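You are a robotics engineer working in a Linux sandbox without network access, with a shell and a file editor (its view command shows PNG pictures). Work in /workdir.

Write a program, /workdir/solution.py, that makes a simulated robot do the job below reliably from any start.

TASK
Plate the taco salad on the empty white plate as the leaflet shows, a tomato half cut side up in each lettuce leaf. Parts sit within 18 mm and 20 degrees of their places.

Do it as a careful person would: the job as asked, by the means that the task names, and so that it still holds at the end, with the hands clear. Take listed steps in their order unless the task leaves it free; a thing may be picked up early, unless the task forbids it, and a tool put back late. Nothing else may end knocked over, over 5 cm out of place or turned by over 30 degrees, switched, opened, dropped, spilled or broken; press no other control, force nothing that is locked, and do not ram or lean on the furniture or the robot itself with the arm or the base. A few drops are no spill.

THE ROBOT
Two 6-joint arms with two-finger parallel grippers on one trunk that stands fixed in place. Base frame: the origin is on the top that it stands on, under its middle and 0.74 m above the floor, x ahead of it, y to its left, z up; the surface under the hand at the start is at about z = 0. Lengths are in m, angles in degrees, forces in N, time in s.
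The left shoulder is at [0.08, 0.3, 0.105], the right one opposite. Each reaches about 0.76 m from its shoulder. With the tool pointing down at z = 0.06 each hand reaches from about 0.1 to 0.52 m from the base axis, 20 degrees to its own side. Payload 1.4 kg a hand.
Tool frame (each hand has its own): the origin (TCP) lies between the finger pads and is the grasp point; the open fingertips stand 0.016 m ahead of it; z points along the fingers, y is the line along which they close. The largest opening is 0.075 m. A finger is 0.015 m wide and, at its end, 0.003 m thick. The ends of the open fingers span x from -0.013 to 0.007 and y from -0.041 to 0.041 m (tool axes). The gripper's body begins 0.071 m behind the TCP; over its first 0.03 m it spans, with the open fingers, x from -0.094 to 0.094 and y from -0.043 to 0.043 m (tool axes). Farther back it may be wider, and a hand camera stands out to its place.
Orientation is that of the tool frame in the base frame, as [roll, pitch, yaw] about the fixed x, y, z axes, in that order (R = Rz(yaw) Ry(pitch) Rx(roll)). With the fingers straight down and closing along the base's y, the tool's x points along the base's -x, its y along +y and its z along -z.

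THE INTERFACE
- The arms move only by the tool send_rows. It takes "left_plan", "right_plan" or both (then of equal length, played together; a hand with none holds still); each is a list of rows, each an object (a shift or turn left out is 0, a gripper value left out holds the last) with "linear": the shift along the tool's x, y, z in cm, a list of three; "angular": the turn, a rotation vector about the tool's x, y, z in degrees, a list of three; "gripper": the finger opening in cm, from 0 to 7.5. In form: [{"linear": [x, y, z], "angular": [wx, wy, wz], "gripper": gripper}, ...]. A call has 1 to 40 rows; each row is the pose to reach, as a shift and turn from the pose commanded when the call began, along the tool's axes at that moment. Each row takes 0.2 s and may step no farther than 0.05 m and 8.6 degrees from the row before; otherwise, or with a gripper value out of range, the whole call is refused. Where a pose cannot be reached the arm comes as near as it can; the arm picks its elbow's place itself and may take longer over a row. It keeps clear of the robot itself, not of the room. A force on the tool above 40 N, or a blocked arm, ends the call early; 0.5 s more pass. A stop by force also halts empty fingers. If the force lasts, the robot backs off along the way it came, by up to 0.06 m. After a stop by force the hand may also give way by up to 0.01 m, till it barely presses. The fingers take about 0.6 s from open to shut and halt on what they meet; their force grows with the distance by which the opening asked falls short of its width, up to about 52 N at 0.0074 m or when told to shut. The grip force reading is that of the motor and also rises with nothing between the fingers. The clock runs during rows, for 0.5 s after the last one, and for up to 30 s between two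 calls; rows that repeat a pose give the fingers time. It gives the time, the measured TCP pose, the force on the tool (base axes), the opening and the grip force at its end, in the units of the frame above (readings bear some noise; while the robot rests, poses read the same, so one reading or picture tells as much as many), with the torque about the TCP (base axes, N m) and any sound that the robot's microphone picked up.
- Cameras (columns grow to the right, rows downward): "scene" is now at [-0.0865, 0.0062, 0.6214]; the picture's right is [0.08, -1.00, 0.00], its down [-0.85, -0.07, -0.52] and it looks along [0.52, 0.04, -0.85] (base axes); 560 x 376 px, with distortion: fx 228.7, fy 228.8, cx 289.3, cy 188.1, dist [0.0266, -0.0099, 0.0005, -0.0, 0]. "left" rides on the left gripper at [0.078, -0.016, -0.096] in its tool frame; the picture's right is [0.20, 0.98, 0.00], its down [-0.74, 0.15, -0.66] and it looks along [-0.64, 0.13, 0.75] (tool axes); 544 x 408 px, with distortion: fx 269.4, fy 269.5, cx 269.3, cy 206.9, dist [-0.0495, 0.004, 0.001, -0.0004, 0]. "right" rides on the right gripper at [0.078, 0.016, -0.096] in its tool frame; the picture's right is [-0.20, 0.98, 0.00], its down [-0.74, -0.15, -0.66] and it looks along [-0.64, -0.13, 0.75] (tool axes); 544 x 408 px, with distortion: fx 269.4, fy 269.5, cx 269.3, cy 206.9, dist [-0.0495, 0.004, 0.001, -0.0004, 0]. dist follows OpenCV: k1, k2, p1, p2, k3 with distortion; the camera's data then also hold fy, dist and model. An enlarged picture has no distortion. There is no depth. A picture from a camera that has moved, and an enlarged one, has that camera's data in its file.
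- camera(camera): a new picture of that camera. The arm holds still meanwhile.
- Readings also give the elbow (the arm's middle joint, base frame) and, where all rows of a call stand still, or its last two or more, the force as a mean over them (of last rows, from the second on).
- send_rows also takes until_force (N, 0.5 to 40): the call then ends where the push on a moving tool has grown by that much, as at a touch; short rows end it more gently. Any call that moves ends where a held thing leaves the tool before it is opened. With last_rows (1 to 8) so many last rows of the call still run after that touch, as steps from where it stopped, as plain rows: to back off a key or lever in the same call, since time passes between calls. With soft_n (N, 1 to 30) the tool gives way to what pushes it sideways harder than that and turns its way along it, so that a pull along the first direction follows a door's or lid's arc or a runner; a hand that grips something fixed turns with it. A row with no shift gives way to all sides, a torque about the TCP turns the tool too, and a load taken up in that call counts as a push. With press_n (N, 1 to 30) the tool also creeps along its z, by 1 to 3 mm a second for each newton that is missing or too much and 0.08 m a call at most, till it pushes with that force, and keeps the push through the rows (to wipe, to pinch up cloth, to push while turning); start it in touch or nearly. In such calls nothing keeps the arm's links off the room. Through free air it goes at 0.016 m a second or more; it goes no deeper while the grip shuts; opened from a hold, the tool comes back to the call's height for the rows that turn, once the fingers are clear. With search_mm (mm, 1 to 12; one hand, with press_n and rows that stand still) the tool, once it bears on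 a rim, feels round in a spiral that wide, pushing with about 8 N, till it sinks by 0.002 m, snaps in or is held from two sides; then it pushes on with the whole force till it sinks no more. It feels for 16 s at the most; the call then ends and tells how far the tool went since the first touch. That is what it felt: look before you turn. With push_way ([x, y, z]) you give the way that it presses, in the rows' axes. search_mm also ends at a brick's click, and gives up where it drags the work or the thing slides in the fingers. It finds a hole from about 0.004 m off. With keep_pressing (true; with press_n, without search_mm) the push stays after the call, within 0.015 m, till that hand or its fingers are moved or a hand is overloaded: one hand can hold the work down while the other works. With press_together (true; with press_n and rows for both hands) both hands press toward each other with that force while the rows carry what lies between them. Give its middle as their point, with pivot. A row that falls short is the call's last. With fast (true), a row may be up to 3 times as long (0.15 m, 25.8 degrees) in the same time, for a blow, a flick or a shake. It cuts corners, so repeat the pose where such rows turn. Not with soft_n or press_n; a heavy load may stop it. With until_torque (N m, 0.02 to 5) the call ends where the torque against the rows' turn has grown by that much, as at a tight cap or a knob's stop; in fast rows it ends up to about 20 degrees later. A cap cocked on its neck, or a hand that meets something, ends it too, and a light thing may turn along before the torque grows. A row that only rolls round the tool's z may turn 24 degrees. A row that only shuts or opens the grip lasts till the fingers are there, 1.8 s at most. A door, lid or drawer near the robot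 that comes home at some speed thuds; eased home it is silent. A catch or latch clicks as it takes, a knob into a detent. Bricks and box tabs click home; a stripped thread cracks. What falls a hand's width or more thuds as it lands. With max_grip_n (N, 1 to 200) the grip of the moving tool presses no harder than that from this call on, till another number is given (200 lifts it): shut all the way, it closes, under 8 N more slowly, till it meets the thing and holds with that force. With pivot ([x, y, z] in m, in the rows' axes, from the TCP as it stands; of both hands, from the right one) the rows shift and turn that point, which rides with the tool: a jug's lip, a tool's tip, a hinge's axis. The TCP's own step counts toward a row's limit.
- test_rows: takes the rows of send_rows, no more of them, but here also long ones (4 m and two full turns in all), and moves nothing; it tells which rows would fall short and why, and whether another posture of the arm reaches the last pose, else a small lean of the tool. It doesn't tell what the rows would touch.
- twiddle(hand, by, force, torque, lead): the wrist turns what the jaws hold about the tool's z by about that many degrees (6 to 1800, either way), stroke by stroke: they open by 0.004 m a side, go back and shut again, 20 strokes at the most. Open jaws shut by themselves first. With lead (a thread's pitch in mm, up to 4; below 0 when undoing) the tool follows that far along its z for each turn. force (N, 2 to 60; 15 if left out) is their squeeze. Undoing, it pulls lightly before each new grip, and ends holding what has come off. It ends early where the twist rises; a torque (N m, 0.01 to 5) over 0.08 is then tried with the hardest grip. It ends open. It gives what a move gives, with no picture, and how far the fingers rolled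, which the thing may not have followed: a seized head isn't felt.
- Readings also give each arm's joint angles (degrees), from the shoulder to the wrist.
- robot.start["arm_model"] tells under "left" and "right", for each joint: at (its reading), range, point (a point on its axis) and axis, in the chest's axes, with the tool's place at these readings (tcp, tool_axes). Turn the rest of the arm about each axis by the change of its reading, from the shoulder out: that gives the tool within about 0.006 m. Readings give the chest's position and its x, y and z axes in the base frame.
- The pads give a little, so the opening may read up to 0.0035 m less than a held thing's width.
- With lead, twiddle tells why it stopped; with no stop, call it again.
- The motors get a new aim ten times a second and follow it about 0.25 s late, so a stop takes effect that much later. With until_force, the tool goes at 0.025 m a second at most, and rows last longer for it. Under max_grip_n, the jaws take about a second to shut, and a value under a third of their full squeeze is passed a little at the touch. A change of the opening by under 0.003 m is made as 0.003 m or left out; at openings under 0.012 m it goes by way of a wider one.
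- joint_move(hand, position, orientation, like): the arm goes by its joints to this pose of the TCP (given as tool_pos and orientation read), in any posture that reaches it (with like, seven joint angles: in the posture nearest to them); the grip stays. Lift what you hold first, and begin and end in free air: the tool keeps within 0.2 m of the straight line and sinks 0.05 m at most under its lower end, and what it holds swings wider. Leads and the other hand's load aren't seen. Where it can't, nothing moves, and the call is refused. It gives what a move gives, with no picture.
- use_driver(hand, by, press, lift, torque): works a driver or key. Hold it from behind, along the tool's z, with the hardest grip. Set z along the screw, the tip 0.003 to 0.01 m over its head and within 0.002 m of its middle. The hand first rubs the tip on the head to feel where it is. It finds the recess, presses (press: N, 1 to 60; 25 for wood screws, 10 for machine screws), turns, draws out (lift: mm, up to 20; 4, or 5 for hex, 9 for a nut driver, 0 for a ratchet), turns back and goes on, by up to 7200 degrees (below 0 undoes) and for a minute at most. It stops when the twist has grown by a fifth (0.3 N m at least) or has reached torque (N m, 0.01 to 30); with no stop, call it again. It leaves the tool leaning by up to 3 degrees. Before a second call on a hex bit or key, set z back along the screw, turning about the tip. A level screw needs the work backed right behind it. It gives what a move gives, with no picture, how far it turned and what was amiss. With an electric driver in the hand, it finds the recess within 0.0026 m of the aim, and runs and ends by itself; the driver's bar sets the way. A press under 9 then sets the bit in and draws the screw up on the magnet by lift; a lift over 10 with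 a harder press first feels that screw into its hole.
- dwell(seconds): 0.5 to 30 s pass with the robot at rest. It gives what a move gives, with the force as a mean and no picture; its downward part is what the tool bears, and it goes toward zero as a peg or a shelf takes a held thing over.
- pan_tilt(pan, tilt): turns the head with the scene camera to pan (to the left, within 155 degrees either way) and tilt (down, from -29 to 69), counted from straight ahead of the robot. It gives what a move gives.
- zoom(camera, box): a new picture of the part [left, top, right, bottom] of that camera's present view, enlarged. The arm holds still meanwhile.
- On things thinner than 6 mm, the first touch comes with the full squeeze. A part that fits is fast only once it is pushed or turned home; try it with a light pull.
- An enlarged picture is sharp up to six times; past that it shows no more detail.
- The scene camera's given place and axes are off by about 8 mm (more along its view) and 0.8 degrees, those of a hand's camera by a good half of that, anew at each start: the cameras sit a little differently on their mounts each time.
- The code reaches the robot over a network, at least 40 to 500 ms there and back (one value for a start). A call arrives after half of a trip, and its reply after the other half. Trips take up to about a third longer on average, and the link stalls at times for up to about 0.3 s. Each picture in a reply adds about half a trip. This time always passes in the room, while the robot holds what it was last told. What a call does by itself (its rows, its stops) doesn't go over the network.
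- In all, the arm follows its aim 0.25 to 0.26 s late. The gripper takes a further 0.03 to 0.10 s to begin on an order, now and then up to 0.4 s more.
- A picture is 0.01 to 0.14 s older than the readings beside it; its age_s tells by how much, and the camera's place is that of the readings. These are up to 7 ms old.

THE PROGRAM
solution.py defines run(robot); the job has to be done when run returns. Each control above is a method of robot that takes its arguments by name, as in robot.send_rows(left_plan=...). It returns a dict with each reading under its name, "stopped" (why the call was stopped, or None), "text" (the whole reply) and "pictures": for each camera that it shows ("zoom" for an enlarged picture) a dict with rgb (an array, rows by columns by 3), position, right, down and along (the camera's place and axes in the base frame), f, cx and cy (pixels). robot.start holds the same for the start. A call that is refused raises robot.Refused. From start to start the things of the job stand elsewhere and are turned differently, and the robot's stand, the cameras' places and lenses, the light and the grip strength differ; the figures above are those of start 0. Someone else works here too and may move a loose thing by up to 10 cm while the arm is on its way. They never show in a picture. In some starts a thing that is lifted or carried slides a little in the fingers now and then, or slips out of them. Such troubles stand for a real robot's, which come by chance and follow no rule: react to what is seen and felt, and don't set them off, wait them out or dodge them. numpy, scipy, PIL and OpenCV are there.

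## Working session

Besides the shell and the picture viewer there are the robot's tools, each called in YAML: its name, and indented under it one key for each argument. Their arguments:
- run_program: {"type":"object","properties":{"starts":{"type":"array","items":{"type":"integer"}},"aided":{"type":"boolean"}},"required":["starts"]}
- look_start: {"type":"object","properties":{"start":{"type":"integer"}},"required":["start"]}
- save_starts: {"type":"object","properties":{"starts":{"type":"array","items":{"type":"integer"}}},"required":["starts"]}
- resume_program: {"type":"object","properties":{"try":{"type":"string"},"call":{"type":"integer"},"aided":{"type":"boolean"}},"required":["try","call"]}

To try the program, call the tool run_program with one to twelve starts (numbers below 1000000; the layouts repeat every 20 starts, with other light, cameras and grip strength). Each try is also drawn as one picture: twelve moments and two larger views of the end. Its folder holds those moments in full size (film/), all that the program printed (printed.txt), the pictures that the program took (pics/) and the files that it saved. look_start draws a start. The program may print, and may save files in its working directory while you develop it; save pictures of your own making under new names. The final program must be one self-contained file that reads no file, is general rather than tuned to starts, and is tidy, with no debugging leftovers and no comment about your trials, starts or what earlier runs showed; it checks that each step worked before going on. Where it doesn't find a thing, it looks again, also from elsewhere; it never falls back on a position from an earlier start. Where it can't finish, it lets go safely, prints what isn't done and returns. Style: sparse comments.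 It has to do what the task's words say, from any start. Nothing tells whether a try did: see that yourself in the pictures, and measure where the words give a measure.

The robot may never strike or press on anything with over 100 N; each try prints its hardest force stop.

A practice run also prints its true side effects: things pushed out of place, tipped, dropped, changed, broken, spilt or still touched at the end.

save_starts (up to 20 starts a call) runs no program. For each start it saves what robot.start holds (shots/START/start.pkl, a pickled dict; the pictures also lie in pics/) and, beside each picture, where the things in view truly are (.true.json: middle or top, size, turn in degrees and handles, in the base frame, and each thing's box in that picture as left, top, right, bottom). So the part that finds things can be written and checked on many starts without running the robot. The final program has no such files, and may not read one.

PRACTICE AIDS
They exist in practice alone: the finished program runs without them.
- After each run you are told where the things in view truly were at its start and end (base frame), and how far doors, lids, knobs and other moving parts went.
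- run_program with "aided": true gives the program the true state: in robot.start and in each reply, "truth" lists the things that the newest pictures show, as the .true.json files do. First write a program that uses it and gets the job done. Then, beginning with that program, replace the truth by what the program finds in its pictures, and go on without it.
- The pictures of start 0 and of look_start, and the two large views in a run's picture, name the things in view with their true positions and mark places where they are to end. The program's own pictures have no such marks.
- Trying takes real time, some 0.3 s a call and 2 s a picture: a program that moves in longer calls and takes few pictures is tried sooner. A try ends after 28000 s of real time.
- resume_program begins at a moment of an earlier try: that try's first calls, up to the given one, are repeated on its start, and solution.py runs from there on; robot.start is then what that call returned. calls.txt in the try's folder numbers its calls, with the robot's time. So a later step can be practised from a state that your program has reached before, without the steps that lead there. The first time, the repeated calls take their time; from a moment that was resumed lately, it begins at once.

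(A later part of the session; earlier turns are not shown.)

```bash
cd /workdir; cat src/e_table.py src/f_plan.py
```

```text
# --------------------------------------------------------------- the table

STOCK = {'bowl': 1, 'salsa': 1, 'sour cream': 1, 'leaf': 3, 'lime': 2, 'tomato': 3}
SEEDS = {'bowl': ('green', 300, 0.04), 'salsa': ('ripe', 350, 0.03), 'sour cream': ('blue', 100, 0.027),
         'leaf': ('leafy', 700, 0.018), 'lime': ('leafy', 300, 0.016), 'tomato': ('scarlet', 130, 0.015)}
TIPPING = {'bowl': 0.08, 'salsa': 0.08, 'sour cream': 0.08, 'leaf': 0.12, 'lime': 0.15, 'tomato': 0.4}
TILES = [[(0, 1), (0, -1), (-0.7, -1), (-0.7, 1), (-1, 0)], [(0, -2), (0, 2), (-1, -2), (-1, 2), (1, -1.5), (1, 1.5)]]
LEAF_FLOOR = 0.003
# A part that has slipped from the fingers may lie this high, on top of another.
PERCHES = (0.0, 0.018, 0.034)


class Part:
    def __init__(self, kind, T, doubt=0.0, perch=0.0):
        self.kind, self.T, self.doubt, self.perch = kind, T, doubt, perch
        self.stops = self.snags = 0
        self.seen, self.verdict = None, (0.0, 0.0)  #D

    @property
    def points(self):
        return apply(self.T, SHAPES[self.kind])

    def surroundings(self, margin):
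        return np.vstack([self.points + step for step in ring(margin, 0, count=4)])


def tipping_cost(kind, tilt):
    usual = tilt / TIPPING[kind]
    if kind == 'tomato':
        return np.interp(tilt / DEG, (0, 58, 75, 160, 175), (0, 0.02, 0.25, 0.25, 0.06))
    return 0.008 * np.minimum(usual, 4) + (0 if kind == 'lime' else 0.05 * np.maximum(usual - 4, 0) ** 2)


def mirrored(T, eye):
    """The other pose of a tomato half that has the same outline: its cut face turned toward the eye, or away."""
    face = apply(T, 0.008 * UP)
    sight = (face - eye) / np.linalg.norm(face - eye)
    axis = T[:3, 2] - 2 * (T[:3, 2] @ sight) * sight
    other = pose(rot(swing(axis)), face - 0.008 * axis)
    rise = Part('tomato', other).points[:, 2].min() - Part('tomato', T).points[:, 2].min()
    return shifted(other, -rise * sight / sight[2])


def holds(leaf, T):
    return leaf.kind == 'leaf' and np.linalg.norm(apply(inv(leaf.T), T[:3, 3])[:2] / (0.036, 0.018)) < 1


def resting(kind, T, level):
    """The poses T, raised or lowered till the part stands on this level."""
    return shifted(T, np.multiply.outer(level - apply(T, SHAPES[kind])[..., 2].min(-1), UP))


class Table:
    """What is known of the things on the table."""

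    def __init__(self, head):
        self.head, self.parts, self.disproved, self.fallen = head, [], [], set()
        self.plate = self.leaflet = self.facing = None

    @property
    def layout(self):
        return pose(rot_z(self.facing), self.plate)

    def on_plate(self, T):
        return gap(T, pose(p=self.plate)) < 0.135

    def missing(self):
        return [kind for kind, count in STOCK.items() if sum(part.kind == kind for part in self.parts) < count]

    def ground(self, matcher, kind, T):
        """The height of what a part stands on, and how unsure that is."""
        if self.on_plate(T):
            return FLOOR + LEAF_FLOOR * (kind == 'tomato' and any(holds(part, T) for part in self.parts)), 0.002
        if kind in ('bowl', 'salsa', 'sour cream'):
            return 0.004, 0.004
        around = apply(T, SHAPES[kind] * [1.3, 1.3, 0]) * [1, 1, 0]
        pale = (matcher.at('white', pose(), around) > 0).sum()
        wood = (matcher.at('wood', pose(), around) > 0).sum()
        return (BOARD if pale > 2 * wood else 0.0), (0.002 if min(pale, wood) < 0.1 * (pale + wood) else 0.004)

    def level(self, matcher, kind, T, perch):
        level, unsure = (perch, 0.007) if perch else self.ground(matcher, kind, T)
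        return level, np.hypot(unsure, matcher.view.height_doubt)

    def fit(self, matcher, kind, T, reach, lean=np.eye(3), perch=0.0):
        """A standing part's pose near T, and the verdict on it. It has this lean unless another fits far better."""
        eye = matcher.view.T[:3, 3]
        matcher.hide([part for part in self.parts if not holds(part, T) and not holds(Part(kind, T), part.T)
                      and 0.03 < gap(part.T, T) < 0.16
                      and np.linalg.norm(part.T[:3, 3] - eye) < np.linalg.norm(T[:3, 3] - eye)])
        start = T

        def cost(poses):
            rise = apply(poses, SHAPES[kind][::3])[..., 2].min(1) - level
            astray = np.linalg.norm(poses[:, :2, 3] - start[:2, 3], axis=1) / (2 * reach)
            return (matcher.misfit(kind, poses) + 0.02 * (rise / unsure) ** 2 + 0.01 * astray ** 2
                    + tipping_cost(kind, tilt_of(poses)))

        tip = TIPPING[kind]
        level, unsure = self.level(matcher, kind, T, perch)
        if reach > 0.008:
            grid = shifted(T, np.mgrid[-7:8, -7:8, :1].reshape(3, -1).T * reach / 3)
            T = grid[(cost(grid) - 0.4 * matcher.in_sight(kind, grid)).argmin()]
        T = search(cost, T, [0.005, 0.005, 0.002, tip, tip, 0.2], 12)
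        if kind == 'bowl':
            turned = T @ pose(rot_z(np.arange(48) * 7.5 * DEG))
            T = turned[cost(turned).argmin()]
        level, unsure = self.level(matcher, kind, T, perch)
        guesses = [T, mirrored(T, eye)] if kind == 'tomato' and tilt_of(T) > 0.4 else [T]
        fits = np.array([search(cost, guess, [0.002, 0.002, 0.002, tip / 2, tip / 2, 0.05], 10) for guess in guesses])
        tipped = fits[cost(fits).argmin()]
        plain = pose(lean @ rot_z(yaw_of(tipped)), tipped[:3, 3])
        plain = search(cost, resting(kind, plain, level), [0.003, 0.003, 0.002, 0, 0, 0.08], 9)
        costs = cost(np.array([plain, tipped]))
        self.gain = costs[0] - costs[1], tilt_of(tipped)  #D
        T = plain if costs[0] < costs[1] + (0.11 if kind == 'leaf' else 0.07) else tipped
        return T, matcher.verdict(kind, T)

    def track(self, matcher, part, reach, close=False):
        """Finds a known part again near where it was. Tells whether it is there; None if the view doesn't show."""
        matcher.hide([])
        if matcher.in_sight(part.kind, part.T) < 0.3:
            return None
        keep_lean = close and part.kind != 'tomato'
        T, verdict = self.fit(matcher, part.kind, part.T, reach, rot(swing(part.T[:3, 2]) * keep_lean), part.perch)
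        for perch in PERCHES if close and part.kind in self.fallen else ():
            guess = shifted(levelled(T), matcher.view.lift(T[:3, 3], perch - part.perch))
            other, misfit = self.fit(matcher, part.kind, guess, reach, perch=perch)
            log('  perch', perch, round(misfit, 2), 'against', part.perch, round(verdict, 2))  #D
            if misfit < min(verdict - 0.03, 0.7):
                T, verdict, part.perch = other, misfit, perch
        share, expected = matcher.in_sight(part.kind, T), matcher.in_sight(part.kind, part.T)
        part.verdict = verdict, share  #D
        if verdict < 1 and (share > 0.75 or share > 0.45 and (close or gap(T, part.T) > 0.008)):
            part.T = T
            return True
        gone = expected > 0.3 and matcher.verdict(part.kind, part.T) > 1.6 and (verdict > 1.3 or share < 0.12)
        return False if gone else None

    def possible(self, spot):
        ahead, aside, _ = apply(inv(self.leaflet), spot)
        return (ahead < 0 or abs(aside) > 0.26) and 0.06 < np.linalg.norm(spot[:2]) < 0.9 and spot[0] > -0.05

    def detect(self, matchers):
        """Adds the missing parts that show in these views, keeping the best matches of each kind."""
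        for kind in self.missing():
            known, tried, cut_off = len(self.parts), set(), []
            room = STOCK[kind] - sum(part.kind == kind for part in self.parts)
            for matcher in matchers * 2 if kind in ('leaf', 'lime', 'tomato') else matchers:
                for spots in self.unexplained(matcher, kind):
                    if (matcher, *spots[1]) not in tried:
                        tried.add((matcher, *spots[1]))
                        for perch in PERCHES if kind in self.fallen else PERCHES[:1]:
                            cut_off += self.try_at(matcher, kind, spots + matcher.view.lift(spots, perch), perch)
            for part in cut_off:
                if not self.twin(part):
                    spot = part.T[:3, 3]
                    self.try_at(Matcher(self.head.zoom(part.surroundings(0.06)), spot), kind, spot[None], part.perch)
            self.parts[known:] = sorted(self.parts[known:], key=lambda part: part.doubt)[:room]

    def twin(self, part):
        """The known part that lies where this one would."""
        return next((other for other in self.parts
                     if gap(other.T, part.T) < 0.02 and (part.kind, other.kind) != ('tomato', 'leaf')), None)

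    def unexplained(self, matcher, kind):
        """For each patch of this kind's colour that no known part covers, its middle and its thickest spot."""
        name, least, height = SEEDS[kind]
        mask = filled(grown(matcher.masks[name], 0.001 * matcher.scale))
        for part in self.parts:
            if part.kind != 'leaf' or kind != 'tomato':
                mask &= ~grown(matcher.view.cover(part.points), 0.003 * matcher.scale)
        for blob in blobs(mask, least * 1e-6 * matcher.scale ** 2):
            thickest = np.unravel_index(depth_inside(blob).argmax(), blob.shape)[::-1]
            spots = matcher.view.on_level([np.argwhere(blob).mean(0)[::-1], thickest], height)
            if self.possible(spots[0]):
                yield spots

    def try_at(self, matcher, kind, spots, perch):
        """Adds a part that fits near these spots; one that the picture's edge cuts off is given back instead."""
        turns = rot_z(np.arange(24) * 15 * DEG)
        if kind == 'tomato':
            turns = np.concatenate([turns[::2] @ rot([tip, 0, 0]) for tip in (0.0, 0.45, 0.9, 3.0)])
        offsets = np.vstack([ring(radius, 0, count=8) for radius in (0.001, 0.006, 0.013, 0.025)])
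        if kind == 'bowl':
            spots = spots - 0.007 * UP
        poses = pose(turns[:, None, None], spots[:, None] + offsets).reshape(-1, 4, 4)
        poses = resting(kind, poses, perch or 0.005)
        matcher.hide([])
        scores = matcher.misfit(kind, poses)
        if scores.min() > 0.85:
            return []
        T, verdict = self.fit(matcher, kind, poses[scores.argmin()], 0.005, perch=perch)
        log('  try', kind, T[:3, 3] * 1e3, round(scores.min(), 2), round(verdict, 2), round(matcher.in_sight(kind, T), 2), level=2)  #D
        refuted = sum(old.kind == kind and old.perch == perch and gap(old.T, T) < 0.02 for old in self.disproved)
        part = Part(kind, T, verdict + 0.4 * refuted + 0.12 * bool(perch), perch)
        if (np.abs(matcher.view.project(part.points) / matcher.view.size - 0.5) > 0.5).any():
            return [part] if verdict < 1 else []
        twin = self.twin(part)
        around = ring(np.abs(SHAPES[kind]).max() + 0.012, 0) + T[:3, 3] * [1, 1, 0]
        ground = np.fmax(*(matcher.at(name, pose(), around) for name in ('wood', 'white')))
        if verdict < 0.9 and matcher.in_sight(kind, T) > 0.3 and (self.on_plate(T) or (ground > 0).mean() > 0.2):
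            part.verdict = verdict, 1  #D
            if twin is None:
                self.parts.append(part)
            elif twin.kind == kind and part.doubt < twin.doubt:
                twin.T, twin.doubt, twin.perch = T, part.doubt, perch
        return []

    def follow_plate(self, view):
        """Takes the plate's place from this view, and with it that of what lies on it. Gives how far it has moved."""
        plate = find_rim(view)[0]
        if plate is None:
            return 0.0
        moved = np.linalg.norm(plate - self.plate)
        for part in self.parts:
            if moved > 0.006 and self.on_plate(part.T):
                part.T = shifted(part.T, plate - self.plate)
        self.plate = plate
        return moved

    def survey(self):
        """Looks at all parts from the head, and searches the table for those that aren't where they were."""
        self.follow_plate(self.head.look())
        waiting = sorted(self.parts, key=lambda part: part.T[0, 3])
        centres, matchers = [self.plate], []
        while centres:
            centre = centres.pop()
            near = [part for part in waiting if gap(part.T, pose(p=centre)) < 0.2]
            points = [part.surroundings(0.03) for part in near]
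            view = self.head.zoom(np.vstack(points + [ring(0.165, 0.02) + centre] * (centre is self.plate)))
            if centre is self.plate:
                self.follow_plate(view)
            matcher = Matcher(view, centre)
            for part in near:
                waiting.remove(part)
                if self.track(matcher, part, 0.005) is False:
                    log('  lost', part.kind, part.T[:3, 3] * 1e3, part.verdict)  #D
                    self.parts.remove(part)
            matchers.append(matcher)
            centres = [part.T[:3, 3] for part in waiting[:1]]
        known = list(self.parts)
        for tiles in TILES:
            if self.missing() or any(part.doubt > 0.75 for part in self.parts[len(known):]):
                centres = [apply(self.layout, np.array([0.03 + 0.24 * x, 0.27 * y, 0.02])) for x, y in tiles]
                matchers += [Matcher(self.head.zoom(ring(0.2, 0) + centre), centre) for centre in centres]
                self.parts = list(known)
                self.detect(matchers)


# ---------------------------------------------------------------- planning

# The leaflet's steps: each part with its bearing from the plate's middle, counted from the far side.
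STEPS = [[('bowl', None)],
         [('leaf', 0), ('leaf', 68), ('leaf', -68)],
         [('tomato', 0), ('tomato', 68), ('tomato', -68)],
         [('sour cream', -156), ('salsa', 156)],
         [('lime', 115), ('lime', -115)]]
CIRCLE = 0.091
FACING = {'bowl': -90 * DEG, 'leaf': 90 * DEG, 'lime': -90 * DEG}
PERIOD = {'bowl': 360 * DEG, 'leaf': 180 * DEG, 'lime': 360 * DEG}
FOOTPRINT = {'bowl': (0.059, 0.059), 'leaf': (0.0425, 0.023), 'lime': (0.023, 0.014), 'tomato': (0.0155, 0.0155),
             'salsa': (0.0225, 0.0225), 'sour cream': (0.0225, 0.0225)}
WIDTH = {'bowl': 0.007, 'leaf': 0.046, 'lime': 0.042, 'tomato': 0.0304, 'salsa': 0.045, 'sour cream': 0.045}
# The grip force, in N, for the parts that are firm enough to shut on.
SQUEEZE = {'lime': 4, 'salsa': 6, 'sour cream': 6}
# How far a part may lean when it is set down, in degrees.
LEAN = {'bowl': 0, 'leaf': 12, 'lime': 8, 'tomato': 20, 'salsa': 3, 'sour cream': 3}
HAND_BALLS = np.array([[0, 0, 0, 0.025], [-0.004, 0, -0.06, 0.068],
                       [0.071, 0, -0.1, 0.036], [-0.045, 0, -0.092, 0.081]])
NEVER = 1e3


def grasps(kind):
    """Tool poses in the part's frame, by style and spin; those of one style differ by the part's symmetry."""
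    def grasp(spin, roll, pitch, point, depth):
        R = rot_z(spin * DEG) @ rot([roll * DEG, 0, 0]) @ rot([0, pitch * DEG, 0]) @ DOWN
        return pose(R, point + R @ [0.002, 0, depth - 0.016])

    pitches = (-30, -20, -10, 0, 10, 20, 30)
    if kind == 'bowl':
        return np.array([[grasp(fold + side * 90, side * 26, pitch, heading(fold * DEG) * 0.0475 + 0.016 * UP, 0.008)]
                         for fold in np.arange(22.5, 360, 45) for side in (-1, 1) for pitch in (-12, 0, 12)])
    if kind == 'lime':
        return np.array([[grasp(spin, roll, pitch, np.array([0, -0.0045, -0.004]), 0.004)]
                         for spin in (-90, 90) for roll in (-5, 0, 5) for pitch in (-55, -45, *pitches, 45, 55)])
    if kind == 'leaf':
        return np.array([[grasp(spin, roll, pitch, 0.01 * UP, 0.013) for spin in (0, 180)]
                         for roll in (-8, 0, 8) for pitch in pitches])
    if kind == 'tomato':
        return np.array([[grasp(spin, roll, pitch, 0.007 * UP, 0.0095) for spin in range(0, 360, 15)]
                         for roll in (-10, 0, 10) for pitch in (-50, -40, *pitches, 40, 50)])
    return np.array([[grasp(spin, roll, pitch, 0.005 * UP, 0.011) for spin in range(0, 360, 15)]
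                     for roll in (-4, 0, 4) for pitch in pitches])


GRASPS = {kind: grasps(kind) for kind in STOCK}


def canted(tools, bowl):
    """The tool poses, leaned away from the bowl about the fingertips till its wall jams between the fingers."""
    tips = tools @ pose(p=0.016 * UP)
    out = (tips - bowl.T)[..., :3, 3] * [1, 1, 0]
    out /= np.linalg.norm(out, axis=-1, keepdims=True)
    angle = 16 * DEG + np.maximum(0, -out @ bowl.T[:3, 2])
    turn = rot(np.cross(UP, out) * angle[..., None])
    return pose(turn @ tips[..., :3, :3], tips[..., :3, 3]) @ pose(p=-0.016 * UP)


class Planner:
    """Chooses grasps and set-down poses that the arms reach with room to spare."""

    def __init__(self, table, arms):
        self.table, self.arms = table, arms
        self.failed = []

    def avoid(self, arm, tool, cost):
        self.failed.append((arm, tool, cost))

    def shunned(self, arm, tools, around):
        """The cost of these tool poses for being like those that have failed here."""
        return sum(cost * np.exp(-(turn_from(T, tools) / 0.35) ** 2) for which, T, cost in self.failed
                   if which is arm and gap(T, around) < 0.07)

    def body_room(self, tools):
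        """Roughly how far the hand stays from the head's post and the arms' feet."""
        balls, rooms = apply(tools, HAND_BALLS[:, :3]), []
        for start, way, radius in [(np.zeros(3), np.array([-0.16, 0, 0.6]), 0.03),
                                   *((arm.chain.base, 0.098 * UP, 0.062) for arm in self.arms)]:
            share = np.clip((balls - start) @ way / (way @ way), 0, 1)
            rooms.append(np.linalg.norm(balls - start - share[..., None] * way, axis=-1) - radius - HAND_BALLS[:, 3])
        return np.min(rooms, (0, -1))

    def wall_room(self, tools):
        """How far the hand stays from the wall behind the leaflet."""
        ahead = apply(inv(self.table.leaflet) @ tools, np.array([[-0.048, 0, -0.16], [0.0, 0, -0.06]]))[..., 0]
        return SHEET[2, 0] - 0.115 - ahead.max(-1)

    def way(self, arm, goal):
        """Poses that lead high over the table and round the post to this one, drawn in if the wall may be near."""
        stops = [shifted(T, UP * max(0, 0.125 - T[2, 3])) for T in (arm.tool, goal)]
        if self.table.leaflet is None or self.wall_room(arm.between(*stops)).min() < 0.01:
            bearings = [np.arctan2(*(T[:3, 3] - arm.chain.base)[1::-1]) for T in stops]
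            stops[1:1] = [arm.folded(arm.outward * max(arm.outward * bearing, -1.0)) for bearing in bearings]
        for i in range(len(stops) - 1, 0, -1):
            leg = arm.between(stops[i - 1], stops[i])
            room = self.body_room(leg)
            if room.min() < min(0.02, room[0] - 0.002, room[-1] - 0.002) and abs(leg[room.argmin(), 1, 3]) < 0.2:
                stops.insert(i, shifted(leg[room.argmin()], [0.04 - room.min(), 0, 0]))
        return [*stops, goal]

    def rooms(self, points, part, around):
        """How far these sets of points stay from each thing but this part; around is the pose that it has or gets."""
        table = self.table
        x, y, z = np.moveaxis(apply(inv(table.leaflet), points), -1, 0)
        out = np.linalg.norm(points[..., :2] - table.plate[:2], axis=-1)
        rooms = [np.maximum(0.48 * z - 0.88 * x - 0.012, np.abs(y) - 0.22),
                 np.maximum(np.abs(out - 0.142) - 0.004, z - 0.022)]
        for other in table.parts:
            if other is not part and gap(other.T, around) < 0.26:
                a, b = FOOTPRINT[other.kind]
                x, y, _ = np.moveaxis((points - other.T[:3, 3]) @ rot_z(yaw_of(other.T)), -1, 0)
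                size = np.hypot(x / a, y / b) + 1e-6
                aside = (size - 1) * size / (np.hypot(x / a ** 2, y / b ** 2) + 1e-6)
                if part and part.kind == 'tomato' and holds(other, around):
                    aside = np.abs(aside) - 0.002
                rooms.append(np.maximum(aside, z - other.points[:, 2].max()))
        return np.min(rooms, -1)

    def hand_rooms(self, tools, opening, part, around):
        """The same for the hand at these poses and on its way there, and for its body over the table."""
        fingers = np.vstack([finger_points(opening, -1), finger_points(opening, 1)])
        points = apply(tools, np.vstack([BODY, fingers, fingers[::3] - 0.025 * UP]))
        return np.vstack([self.rooms(points, part, around), points[:, :len(BODY), 2].min(1) - 0.015])

    def costs(self, arm, tools, extra, opening, part, around, level, wanted):
        """The cost of each tool pose, from its reach, its tilt and the room round the hand."""
        slack = arm.slack(tools)[1]
        tips = apply(tools, np.array([[x, side * opening / 2, 0.016] for x in (-0.006, 0.005) for side in (-1, 1)]))
        cost = (extra + (np.arccos(-tools[:, 2, 2].clip(-1, 1)) / (22 * DEG)) ** 2 + NEVER * (slack < 0)
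                + np.maximum(0, 1 - slack / (6 * DEG)) ** 2 + 4 * np.maximum(0, 1 - slack / (1.5 * DEG)) ** 2
                + (np.maximum(0, 0.012 - np.minimum(self.body_room(tools), self.wall_room(tools))) / 0.007) ** 2
                + (np.maximum(0, level + 0.003 - tips[..., 2].min(1)) / 0.002) ** 2)
        order = np.argsort(cost)
        cost[order[600:]] += NEVER
        order = order[cost[order] < NEVER]
        if len(order):
            rooms = self.hand_rooms(tools[order], opening, part, around)
            cost[order] += ((np.maximum(0, wanted - rooms.min(0)) / 0.0025) ** 2
                            + (((0.014 - rooms.clip(0, 0.014)) / 0.009) ** 2).sum(0))
        return cost

    def set_down(self, arm, part, grasp, target, free, keep=None):
        """The cheapest way to stand the part on the target with this grasp: its cost and the tool's pose.

        Given a planned pose to keep near, it may twist and lean more, as the grasp is never quite the planned one."""
        kind, width, lean = part.kind, WIDTH[part.kind], LEAN[part.kind]
        period = 15 * DEG if free or kind not in PERIOD else PERIOD[kind]
        spins = wrap(np.arange(round(2 * np.pi / period)) * period)
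        twists, sizes = np.zeros(1), [lean / 2, lean] if lean else []
        if keep is not None:
            twists, sizes = np.radians([0, -6, 6] if period > 1 else [0]), [*sizes, lean + 3, lean + 7]
        leans = np.vstack([[0, 0, 0], *(ring(size * DEG, 0, count=8) for size in sizes)])
        nudges = np.zeros((1, 3))
        if kind in ('leaf', 'lime') and not free:
            nudges = np.vstack([nudges, ring(0.0035, 0, count=8)]) @ target[:3, :3].T
        level = apply(target, SHAPES[kind])[:, 2].min()
        turns = target[:3, :3] @ rot_z(np.add.outer(spins, twists).ravel())
        poses = resting(kind, pose(rot(leans) @ turns[:, None], target[:3, 3]), level)
        poses = shifted(poses[:, :, None], nudges)
        turning = np.add.outer((kind in ('bowl', 'lime')) * np.sqrt(np.abs(spins)), 2.0 * (twists != 0))
        leaning = 1.5 * (np.linalg.norm(leans, axis=1) / (max(lean, 4) * DEG)) ** 2
        extra = (turning.reshape(-1, 1, 1) + leaning[:, None] + 0.7 * nudges.any(1)).ravel()
        tools = poses.reshape(-1, 4, 4) @ grasp
        extra = extra + turn_from(keep, tools) + self.shunned(arm, tools, target)
        cost = self.costs(arm, tools, extra, width + 0.007, part, target, level, 0.005)
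        return cost.min(), tools[cost.argmin()]

    def transfer(self, arm, part, target, free=False, keep=None):
        """The cheapest way for this arm to bring the part to the target: its cost and the tool's pose at the pick."""
        styles = GRASPS[part.kind]
        tools = (part.T @ styles).reshape(-1, 4, 4)
        extra = turn_from(keep, tools) + self.shunned(arm, tools, part.T)
        setting = WIDTH[part.kind] + 0.011, part, part.T, part.points[:, 2].min(), 0.006
        if part.kind == 'bowl':
            over_lettuce = styles[:, 0, 0, 3] > 0
            extra = extra + over_lettuce + self.costs(arm, canted(tools, part), -4, *setting)
        picks = self.costs(arm, tools, extra, *setting).reshape(styles.shape[:2])
        best = (NEVER, None)
        for style in np.argsort(picks.min(1)):
            if picks[style].min() < best[0]:
                grasp = styles[style, picks[style].argmin()]
                cost = picks[style].min() + self.set_down(arm, part, grasp, target, free)[0]
                if cost < best[0]:
                    best = (cost, part.T @ grasp)
        return best

    def halfway(self, part, target):
        """A free spot that both arms reach, before the plate or on it."""
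        table = self.table
        grid = np.array([[x, y, 0.0] for x in np.arange(-0.3, 0.11, 0.015) for y in np.arange(-0.18, 0.181, 0.015)])
        size, out = max(FOOTPRINT[part.kind]), np.linalg.norm(grid, axis=1)
        keep = (out < 0.125 - min(FOOTPRINT[part.kind]) - 0.005) | (out > 0.15 + size) & (grid[:, 0] < 0)
        spots, on_plate = apply(table.layout, grid[keep]), out[keep] < 0.13
        room = np.array([min([gap(other.T, pose(p=spot)) - max(FOOTPRINT[other.kind]) for other in table.parts
                              if other is not part] + [np.linalg.norm(spot) - 0.135]) for spot in spots])
        far = np.max([np.abs(np.linalg.norm(spots - arm.chain.base, axis=1) - 0.32) for arm in self.arms], 0)
        cost = (far / 0.08) ** 2 + (np.maximum(0, size + 0.03 - room) / 0.015) ** 2 + 1.0 * on_plate
        best = cost.argmin()
        return resting(part.kind, pose(target[:3, :3], spots[best]), FLOOR * on_plate[best])

    def detour(self, arm, part, start, end):
        """The stops of a way between two tool poses that carries the part over as few others as may be."""
        direct, seat = arm.between(start, end), inv(start) @ part.T
        aside = heading(np.arctan2(*(end - start)[1::-1, 3]) + np.pi / 2)
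        ways = [[start, end]] + [[start, shifted(middle, by * aside), end] for middle in direct[15:46:15]
                                 for by in np.arange(-0.15, 0.16, 0.03) if abs(by) < gap(start, end) - 0.02]
        paths = [np.concatenate([arm.between(A, B)[::2] for A, B in zip(way, way[1:])]) for way in ways]
        margins = np.array([[arm.slack(path)[1].min() / 5, self.body_room(path).min() - 0.015,
                             self.wall_room(path).min() - 0.075] for path in paths])
        costs = NEVER * (margins < np.minimum(margins[0] - 0.002, 0)).any(1)
        for i, path in enumerate(paths):
            spots = (path @ seat)[:, :2, 3]
            risk = 1 + 1.0 * (np.abs(np.linalg.norm(spots - self.table.plate[:2], axis=1) - 0.135) < 0.02)
            for other in self.table.parts:
                room = np.linalg.norm(spots - other.T[:2, 3], axis=1) - max(FOOTPRINT[other.kind])
                weight = 0 if other is part else 30 if other.kind == 'bowl' else 6
                risk += weight * np.clip(1 - (room - 0.7 * min(FOOTPRINT[part.kind])) / 0.012, 0, 1)
            costs[i] += np.linalg.norm(np.diff(spots, axis=0), axis=1) @ risk[1:] + 0.05 * (i > 0)
        log('  detour', costs.argmin(), round(costs[0], 2), round(costs.min(), 2), level=1 if costs.argmin() else 2)  #D
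        return ways[costs.argmin()]

    def route(self, arm, part, start, end):
        """Poses that carry the part low from above one tool pose to above another."""
        grasp, stops = inv(part.T) @ start, self.detour(arm, part, start, end)
        shape = apply(inv(grasp), SHAPES[part.kind][::4])
        sag = np.clip(arm.aim[2, 3] - arm.read[2, 3] + 0.002, 0.011, 0.025)
        for height in sag + np.array([0.031, 0.046, 0.069]):
            raised = [shifted(T, UP * (height - apply(T, shape)[:, 2].min())) for T in stops]
            path = arm.leaned(np.concatenate([arm.between(A, B)[2::3] for A, B in zip(raised, raised[1:])]))
            if all(self.rooms(apply(T, shape), part, T).min() > 0.007
                   and self.hand_rooms(T[None], arm.width, part, T).min() > 0.007 for T in shifted(path, -sag * UP)):
                break
        return raised
```

```bash
cd /workdir; cat src/g_main.py
```

```text
# ----------------------------------------------------------------- the job

MOST_TRIES = 5


def name_of(place):
    kind, bearing = place
    return kind if bearing is None else f'{kind} at {bearing} degrees'


class Cook:
    def __init__(self, robot):
        self.robot = robot
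        self.head = Head(robot)
        self.arms = [Arm(robot, side) for side in ('left', 'right')]
        self.table = Table(self.head)
        self.planner = Planner(self.table, self.arms)
        self.tries = {place: 0 for step in STEPS for place in step}
        self.passed = set()

    def park(self):
        """Swings the arms aside, out of the head's sight and out of each other's way."""
        for arm in self.arms:
            for _ in range(3):
                if not arm.parked:
                    arm.parked = arm.move(*self.planner.way(arm, arm.folded(arm.outward * 110 * DEG, 0.28)), grip=0.075)
                if not arm.parked:
                    steps = [shifted(arm.tool, 0.07 * heading(arm.outward * angle * DEG) + 0.01 * UP)
                             for angle in (0, 45, -45, 90, -90)]
                    arm.move(next(filter(arm.reaches, steps), steps[0]), speed=0.08)
            if not arm.parked:
                raise Trouble(f'the {arm.side} arm is blocked')

    def find_setting(self):
        """Finds the plate and the leaflet."""
        table = self.table
        for pan, tilt in ((8, 54), (-20, 50), (35, 50), (8, 40)):
            self.robot.pan_tilt(pan=pan, tilt=tilt)
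            view = self.head.look()
            table.plate = find_rim(view)[0]
            table.leaflet = None if table.plate is None else find_leaflet(view, table.plate)
            if table.leaflet is not None:
                self.head.white = plate_colour(view, table.plate)
                return
        raise Trouble('the plate or the leaflet was not found')

    def view_plate(self, arm):
        """Views of the plate from the hand and from the head, taken while the plate stood still."""
        table = self.table
        for _ in range(4):
            x, y, _ = table.plate - arm.chain.base
            shots = []
            for roll, back, height in ((-1.2, 0.07, 0.1), (0.0, 0.08, 0.11), (1.2, 0.07, 0.1), (0.3, 0.075, 0.075)):
                yaw = np.arctan2(y, x) + roll * arm.outward
                tool = pose(rot_z(yaw) @ DOWN, table.plate - back * heading(yaw) + height * UP)
                arm.move(*(self.planner.way(arm, tool) if arm.parked else [tool]))
                shots.append((arm.look(), arm.read))
            self.park()
            moved = table.follow_plate(self.head.look())
            overview = self.head.zoom(ring(0.17, 0.02) + table.plate)
            if max(moved, table.follow_plate(overview)) < 0.008:
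                arm.white = np.mean([plate_colour(view, table.plate) for view, _ in shots], 0)
                return arm, shots, overview
        raise Trouble('the plate does not stand still')

    def prepare(self):
        table = self.table
        self.park()
        self.find_setting()
        calibrate(self.head, [self.view_plate(arm) for arm in self.arms])
        table.follow_plate(self.head.look())
        found = find_leaflet(self.head.view, table.plate)
        table.leaflet = table.leaflet if found is None else found
        table.facing = table_direction(self.head.view, yaw_of(table.leaflet))
        log('facing', table.facing / DEG, round(yaw_of(table.leaflet) / DEG, 1), 'plate', table.plate * 1e3)  #D

    def search_by_hand(self, kind):
        """Looks over the table from the hands, for a part that the head doesn't see."""
        table, planner = self.table, self.planner
        for arm in self.arms:
            side = arm.outward
            to_plate = arm.chain.azimuth(pose(DOWN, table.plate))
            for azimuth, out in ((to_plate, 0.42), (to_plate, 0.2), (-1.2 * side, 0.2), (-0.3 * side, 0.25),
                                 (-0.2 * side, 0.42), (0.3 * side, 0.4), (0.4 * side, 0.2), (1.1 * side, 0.2)):
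                tool = arm.leaned(pose(rot_z(azimuth) @ DOWN, arm.chain.base + out * heading(azimuth) + 0.13 * UP))
                room = min(planner.hand_rooms(tool[None], 0.075, None, tool).min(), planner.wall_room(tool))
                if kind in table.missing() and room > 0.02:
                    arm.move(*planner.way(arm, tool))
                    table.detect([Matcher(arm.look(), tool[:3, 3] * [1, 1, 0])])
            self.park()

    def shown(self, place):
        """The pose that the leaflet shows for this place."""
        kind, bearing = place
        angle = (bearing or 0) * DEG
        out = 0 if bearing is None else CIRCLE
        return resting(kind, self.table.layout @ pose(rot_z(angle + FACING.get(kind, 0)), out * heading(angle)), FLOOR)

    def target(self, place):
        """The pose to aim at: the one shown, but for a tomato the nearest in the middle of the leaf that lies there."""
        T = self.shown(place)
        leaf = self.occupant(('leaf', place[1]), 1.5) if place[0] == 'tomato' else None
        if not leaf:
            return T
        along = np.clip(apply(inv(leaf.T), T[:3, 3])[0] / 2, -0.003, 0.003)
        return resting('tomato', pose(T[:3, :3], apply(leaf.T, np.array([along, 0, 0]))), FLOOR + LEAF_FLOOR)

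    def fault(self, part, place):
        """How far the part is from this place, as a share of what is allowed."""
        target = self.target(place)
        away = max(gap(part.T, target), gap(part.T, self.shown(place)))
        turn = wrap(yaw_of(part.T) - yaw_of(target), PERIOD[part.kind]) if part.kind in PERIOD else 0.0
        return max(away / 0.018, abs(turn) / (20 * DEG), tilt_of(part.T) / (32 * DEG))

    def occupant(self, place, leeway=None):
        """The part that lies well enough in this place. Only where the plate is still bare is a retry worth much."""
        strict = place[0] in ('bowl', 'leaf') and place not in self.passed and self.tries[place] < 1.9
        leeway = leeway or (0.62 if strict else 0.92 if place[0] == 'tomato' else 0.85)
        return next((part for part in self.table.parts
                     if part.kind == place[0] and self.fault(part, place) < leeway), None)

    def open_places(self):
        """The places still to be filled in the first step that has any."""
        self.passed |= {place for place in self.tries if self.occupant(place)}
        for step in STEPS:
            places = [place for place in step if not self.occupant(place) and self.tries[place] < MOST_TRIES]
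            if places:
                return places
        return []

    def choose(self, places):
        """The next move: the place, the part, the arm, and the spot to stop at if it can't go straight there."""
        table = self.table
        settled = [self.occupant(place, None if tries < MOST_TRIES else 2) for place, tries in self.tries.items()]
        pairs = [(place, part, self.target(place)) for place in places for part in table.parts
                 if part.kind == place[0] and part not in settled]
        near = [pair for pair in pairs if gap(pair[1].T, pair[2]) < 0.04]
        others = [pair for pair in pairs if not any(pair[0] == place or pair[1] is part for place, part, _ in near)]
        options = []
        for group in (near, [pair for pair in others if table.on_plate(pair[1].T)], others):
            if not options or options[0][0] > 80:
                options = sorted(options + self.options(group), key=lambda option: option[0])
        log('options', [(round(o[0], 1), o[1][1], o[3].side[0], o[4] is not None) for o in options[:2]])  #D
        return options[0][1:] if options else None

    def options(self, pairs):
        """The moves for these places and parts, each with its cost."""
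        transfer = self.planner.transfer
        options = [(transfer(arm, part, target)[0] + 8 * gap(part.T, target) + 2 * part.snags, place, part, arm, None)
                   for place, part, target in pairs for arm in self.arms]
        direct = min((option[0] for option in options), default=0)
        for part, (place, _, target) in {pair[1]: pair for pair in pairs}.items():
            if direct > (40 if part.stops or gap(part.T, target) < 0.04 else 7.5) and part.stops < 4:
                spot = self.planner.halfway(part, target)
                options += [(transfer(arm, part, spot, True)[0] + 6 + 8 * gap(part.T, target), place, part, arm, spot)
                            for arm in self.arms]
        return options

    def in_reach(self, plan, arm, part, *details):
        """The cheapest tool pose by this plan at which the arm stays clear of the robot."""
        planner = self.planner
        for _ in range(8):
            cost, tool = plan(arm, part, *details)
            self.cost = cost  #D
            if cost > 80:
                planner.failed = [(which, T, min(weight, 10)) for which, T, weight in planner.failed]
                break
            if planner.body_room(tool) > 0.06 or arm.reaches(*self.way_above(arm, tool), tool):
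                return tool
            log('  refused', round(cost, 1), round(self.planner.body_room(tool) * 1e3))  #D
            planner.avoid(arm, tool, 100)
        raise OutOfReach(f'the {arm.side} arm finds no way with the {part.kind}')

    def way_above(self, arm, tool):
        above = shifted(tool, 0.06 * UP)
        if arm.parked:
            return self.planner.way(arm, above)
        return [shifted(arm.tool, 0.02 * UP), shifted(above, 0.02 * UP), above]

    def hover(self, arm, part, tool):
        """Looks at the part from above this tool pose. A small shift is put down to the hand's reckoning."""
        if not arm.move(*self.way_above(arm, tool)):
            self.planner.avoid(arm, tool, 20)
            raise Trouble(f'the hand did not get above the {part.kind}')
        before, perch = part.T, part.perch
        margin = 0.08 if part.kind in self.table.fallen else 0.04
        matcher = Matcher(arm.look(part.surroundings(margin)), part.T[:3, 3])
        seen = self.table.track(matcher, part, 0.012, close=True)
        log('  hover', part.kind, seen, part.verdict, 'shift', (part.T - before)[:3, 3] * 1e3, 'z', round(part.points[:, 2].min() * 1e3, 1), 'tilt', round(tilt_of(part.T) / DEG), truth_of(part))  #D
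        keep_view('hover', matcher.view, part, before, arm)  #D
        if seen is False:
            self.table.parts.remove(part)
            self.table.disproved.append(part)
        if seen is False or seen is None and not self.table.on_plate(part.T):
            self.planner.avoid(arm, tool, 3)
            raise Trouble(f'the {part.kind} is not where it was')
        if perch == part.perch == 0 and gap(before, part.T) < 0.028:
            error = (before - part.T)[:3, 3] * [1, 1, 0]
            arm.correct(error)
            part.T = shifted(part.T, error)

    def plan_pick(self, arm, part, target, free):
        """The tool's pose and opening for the grasp, checked by the hand's camera."""
        tool = self.in_reach(self.planner.transfer, arm, part, target, free)
        for _ in range(3):
            self.hover(arm, part, tool)
            planned, tool = tool, self.in_reach(self.planner.transfer, arm, part, target, free, tool)
            if gap(tool, arm.tool) < 0.035 and turn_from(planned, tool) < 25 * DEG:
                width = WIDTH[part.kind]
                room = self.planner.hand_rooms(tool[None], width + 0.011, part, part.T).min()
                return tool, width + (0.0102 if room < 0.004 else 2 * min(room + 0.002, 0.011))
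        raise Trouble(f'the {part.kind} does not show clearly')

    def pick(self, arm, part, tool, opening):
        arm.move(shifted(tool, -0.04 * tool[:3, 2]), grip=opening, speed=0.1)
        there = arm.approach(tool, -0.02 * tool[:3, 2])
        high = arm.tool[2, 3] - tool[2, 3]
        there = there and high < (0.009 if part.kind == 'bowl' else 0.014)
        if there and high > 0.004 and part.kind != 'bowl':
            part.T = shifted(part.T, high * UP)
        if there:
            close_on(arm, part, tool)
        held = there and holding(arm, part)
        log('  shut', held, arm.width, arm.squeeze, 'tilt', slant(tool), 'opening', round(opening * 1e3), 'elbow', round(arm.chain.inverse(tool)[2] / DEG))  #D
        if not held:
            self.planner.avoid(arm, tool, 3)
            raise Trouble(f'the fingers missed the {part.kind}')

    def in_hand(self, arm, part, grasp, view):
        """The grasp as the hand's camera shows it. Its distance from the camera is taken as known."""
        expected = arm.tool @ inv(grasp)
        matcher = Matcher(view, expected[:3, 3])
        sight = (expected - view.T)[:3, 3] / np.linalg.norm((expected - view.T)[:3, 3])
        loose = 0.12 if part.kind in PERIOD else 0.03

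        def cost(poses):
            slid = (poses - expected)[:, :3, 3]
            return (matcher.misfit(part.kind, poses) + (slid @ sight / 0.006) ** 2
                    + 0.02 * np.log1p((slid ** 2).sum(1) / 0.003 ** 2)
                    + 0.03 * (turn_from(expected, poses) / loose) ** 2)

        T = search(cost, expected, np.repeat([0.004, loose], 3))
        verdict = matcher.verdict(part.kind, T)
        log('  in hand', round(verdict, 2), arm.tool[:3, :3].T @ (T - expected)[:3, 3] * 1e3, np.degrees(arm.tool[:3, :3].T @ rotvec(T[:3, :3] @ expected[:3, :3].T)), arm.width, arm.squeeze, truth_of(Part(part.kind, T)))  #D
        keep_view('hand', view, Part(part.kind, T), expected, arm)  #D
        if verdict > 1.1 and not holding(arm, part):
            raise Trouble(f'the {part.kind} slipped')
        return inv(T) @ arm.tool if verdict <= 1.1 else grasp

    def carry(self, arm, part, end):
        """Brings the part to above this tool pose."""
        grasp = inv(part.T) @ arm.tool
        for speed in (0.15, 0.06):
            arrived = arm.move(*self.planner.route(arm, part, arm.tool, end), speed=speed)
            part.T = arm.tool @ inv(grasp)
            if arrived:
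                return
            if not holding(arm, part):
                raise Trouble(f'the {part.kind} slipped')
        raise Trouble(f'the arm was stopped with the {part.kind}')

    def align(self, arm, view):
        """Corrects the hand's reckoning and its view by the plate's rim. Tells whether the rim is in its place."""
        plate = self.table.plate
        ahead = (PLATE_RIM + plate)[(PLATE_RIM + plate - view.T[:3, 3]) @ view.T[:3, 2] > 0.04]
        due = np.isfinite(sample(woodiness(view), view.project(ahead))).sum() if len(ahead) else 0
        fits = [match_rim(view, plate, arm.tool[:3, 3], *settings)
                for settings in (((0.004, 0.012), (14, 7, 3)), ((0.008, 0.015), (30, 14, 7, 3)))]
        counts = [len(edges[0]) for edges, _ in fits]
        best = int(counts[1] > 1.2 * counts[0])
        error = fits[best][1][:3]
        log('  rim', counts, due, error * 1e3)  #D
        if counts[best] > max(18, 0.35 * due) and np.linalg.norm(error) < 0.03:
            arm.correct(error)
            view.T, view.height_doubt = shifted(view.T, error), 0.002
            return True
        return due < 30

    def align_on_leaf(self, arm, view, target):
        """Corrects the hand's reckoning along the leaf at this place, a way that the rim tells little about."""
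        for leaf in self.table.parts:
            if holds(leaf, target):
                matcher = Matcher(view, leaf.T[:3, 3])
                T, verdict = self.table.fit(matcher, 'leaf', leaf.T, 0.005)
                error = leaf.T[:3, 0] @ (leaf.T - T)[:3, 3]
                log('  leaf', round(verdict, 2), round(matcher.in_sight('leaf', T), 2), round(error * 1e3, 1))  #D
                if verdict < 1.5 and matcher.in_sight('leaf', T) > 0.45 and abs(error) < 0.012:
                    arm.correct(error * heading(yaw_of(leaf.T)))

    def put(self, arm, part, target, free):
        grasp, tool = inv(part.T) @ arm.tool, None
        for _ in range(4):
            planned, tool = tool, self.in_reach(self.planner.set_down, arm, part, grasp, target, free, tool)
            log('  set down', round(self.cost, 1), 'tilt', slant(tool), 'lean', round(tilt_of(tool @ inv(grasp)) / DEG), 'off', ((tool @ inv(grasp)) - target)[:3, 3] * 1e3, 'elbow', round(arm.chain.inverse(tool)[2] / DEG), level=1 if planned is not None else 2)  #D
            if planned is not None and gap(tool, arm.tool) < 0.025 and turn_from(planned, tool) < 20 * DEG:
                break
            self.carry(arm, part, tool)
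            view = arm.look()
            grasp = self.in_hand(arm, part, grasp, view)
            view.blocked |= grown(view.cover(apply(arm.tool @ inv(grasp), SHAPES[part.kind])), 12)
            found = self.align(arm, view)
            if found and part.kind == 'tomato':
                self.align_on_leaf(arm, view, target)
            part.T = arm.tool @ inv(grasp)
            if not found and not free:
                raise Trouble('the plate is not where it was')
        # Inside a leaf the fingers open higher up, where they don't push against its ends.
        self.lower(arm, part, shifted(tool, (0.0035 if part.kind == 'tomato' and not free else 0.001) * UP))
        part.T = resting(part.kind, levelled(part.T), apply(target, SHAPES[part.kind])[:, 2].min())
        self.let_go(arm)
        arm.move(shifted(arm.tool, 0.025 * UP), grip=0.075)
        view = arm.look()
        if self.align(arm, view):
            self.table.track(Matcher(view, part.T[:3, 3]), part, 0.005, close=True)
        log('  put', part.verdict, (part.T - target)[:3, 3] * 1e3, 'yaw', round(wrap(yaw_of(part.T) - yaw_of(target), np.pi) / DEG), 'tilt', round(tilt_of(part.T) / DEG), truth_of(part))  #D
        keep_view('put', view, part, target, arm)  #D

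    def lower(self, arm, part, tool):
        """Comes down with the part onto this tool pose."""
        grasp = inv(part.T) @ arm.tool
        arm.move(shifted(tool, UP * (arm.tool[2, 3] - tool[2, 3])), speed=0.1)
        arm.approach(tool, 0.014 * UP)
        if holding(arm, part) and arm.tool[2, 3] > tool[2, 3] + 0.009:
            arm.approach(tool, 0.014 * UP)
        part.T = arm.tool @ inv(grasp)
        if holding(arm, part) and arm.tool[2, 3] > tool[2, 3] + 0.014:
            self.planner.avoid(arm, tool, 5)
            raise Trouble(f'the {part.kind} did not come down')

    def let_go(self, arm):
        arm.release()
        back = shifted(arm.tool, -0.025 * arm.tool[:3, 2])
        arm.move(back, shifted(back, 0.025 * UP), speed=0.08)

    def put_back(self, arm, part, start):
        """Returns a part that is still held to where it was taken from. Tells whether it got there."""
        with contextlib.suppress(Trouble, self.robot.Refused):
            if holding(arm, part):
                self.carry(arm, part, start)
                self.lower(arm, part, shifted(start, 0.001 * UP))
        return holding(arm, part)

    def bring(self, place, part, arm, spot):
        """Moves the part to its place, or to this spot on the way."""
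        table, free = self.table, spot is not None
        target = spot if free else self.target(place)
        tool, opening = self.plan_pick(arm, part, target, free)
        if self.occupant(place) is part:
            self.passed.add(place)
            return
        self.tries[place] += 0 if free else 0.6
        riders = [(other, inv(part.T) @ other.T) for other in table.parts
                  if other.kind == 'tomato' and holds(part, other.T)]
        start = None
        try:
            self.pick(arm, part, tool, opening)
            start, part.perch, part.snags = tool, 0.0, 0
            table.fallen.discard(part.kind)
            for rider, _ in riders:
                table.parts.remove(rider)
            self.put(arm, part, target, free)
        except (Trouble, self.robot.Refused):
            if start is not None and not self.put_back(arm, part, start):
                table.parts.remove(part)
                table.fallen.add(part.kind)
            self.let_go(arm)
            raise
        finally:
            for rider, seat in riders * (start is not None):
                rider.T = part.T @ seat
                table.parts.append(rider)

    def undone(self):
        return [place for place in self.tries if not self.occupant(place, 1)]

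    def work(self):
        for _ in range(50):
            self.park()
            self.table.survey()
            report(self)  #D
            places = self.open_places()
            if not places:
                return
            choice = self.choose(places)
            if choice is None:
                self.tries[places[0]] += 2
                self.search_by_hand(places[0][0])
                continue
            place, part, arm, spot = choice
            self.tries[place] += 0.4 if spot is None else 0.2
            part.stops += spot is not None
            try:
                self.bring(*choice)
            except (Trouble, self.robot.Refused) as trouble:
                print(f'{trouble}; looking again')
                if isinstance(trouble, OutOfReach):
                    part.snags += 1
                else:
                    arm.errors.clear()


def hook(arm, bowl, tool):
    """Takes the brittle bowl without squeezing it: it hangs by its wall, jammed between the nearly shut fingers."""
    grasp = inv(bowl.T) @ tool
    arm.grip(0.0135)
    if arm.squeeze > 1.3:
        log('  not astride', arm.width, arm.squeeze)  #D
        return
    arm.grip(WIDTH['bowl'])
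    log('  narrowed', arm.width, arm.squeeze)  #D
    for goal in (canted(tool, bowl), shifted(canted(tool, bowl), 0.022 * UP)):
        if not arm.move(goal, speed=0.04):
            arm.move(goal, speed=0.04)
        log('  canted', arm.width, arm.squeeze)  #D
    bowl.T = arm.tool @ inv(grasp)


def close_on(arm, part, tool):
    if part.kind == 'bowl':
        hook(arm, part, tool)
    elif part.kind in SQUEEZE:
        arm.grip(0, max_grip_n=SQUEEZE[part.kind])
        arm.settle()
    else:
        arm.pinch(WIDTH[part.kind])


def holding(arm, part):
    if part.kind == 'bowl':
        return arm.squeeze > 1.8 and arm.width < 0.011
    return arm.squeeze >= TOUCH and -0.011 < arm.width - WIDTH[part.kind] < 0.005


def run(robot):
    robot = Spy(robot)  #D
    cook = Cook(robot)
    atexit.register(final, cook)  #D
    try:
        cook.prepare()
        cook.work()
        if cook.undone():
            cook.tries.update(dict.fromkeys(cook.undone(), MOST_TRIES - 2))
            cook.work()
    except (Trouble, robot.Refused) as trouble:
        print(f'Giving up: {trouble}')
    with contextlib.suppress(Trouble, robot.Refused):
        cook.park()
    undone = [name_of(place) for place in cook.undone()]
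    print('Not done: ' + ', '.join(undone) if undone else 'The taco salad is plated.')
    final(cook)  #D
```

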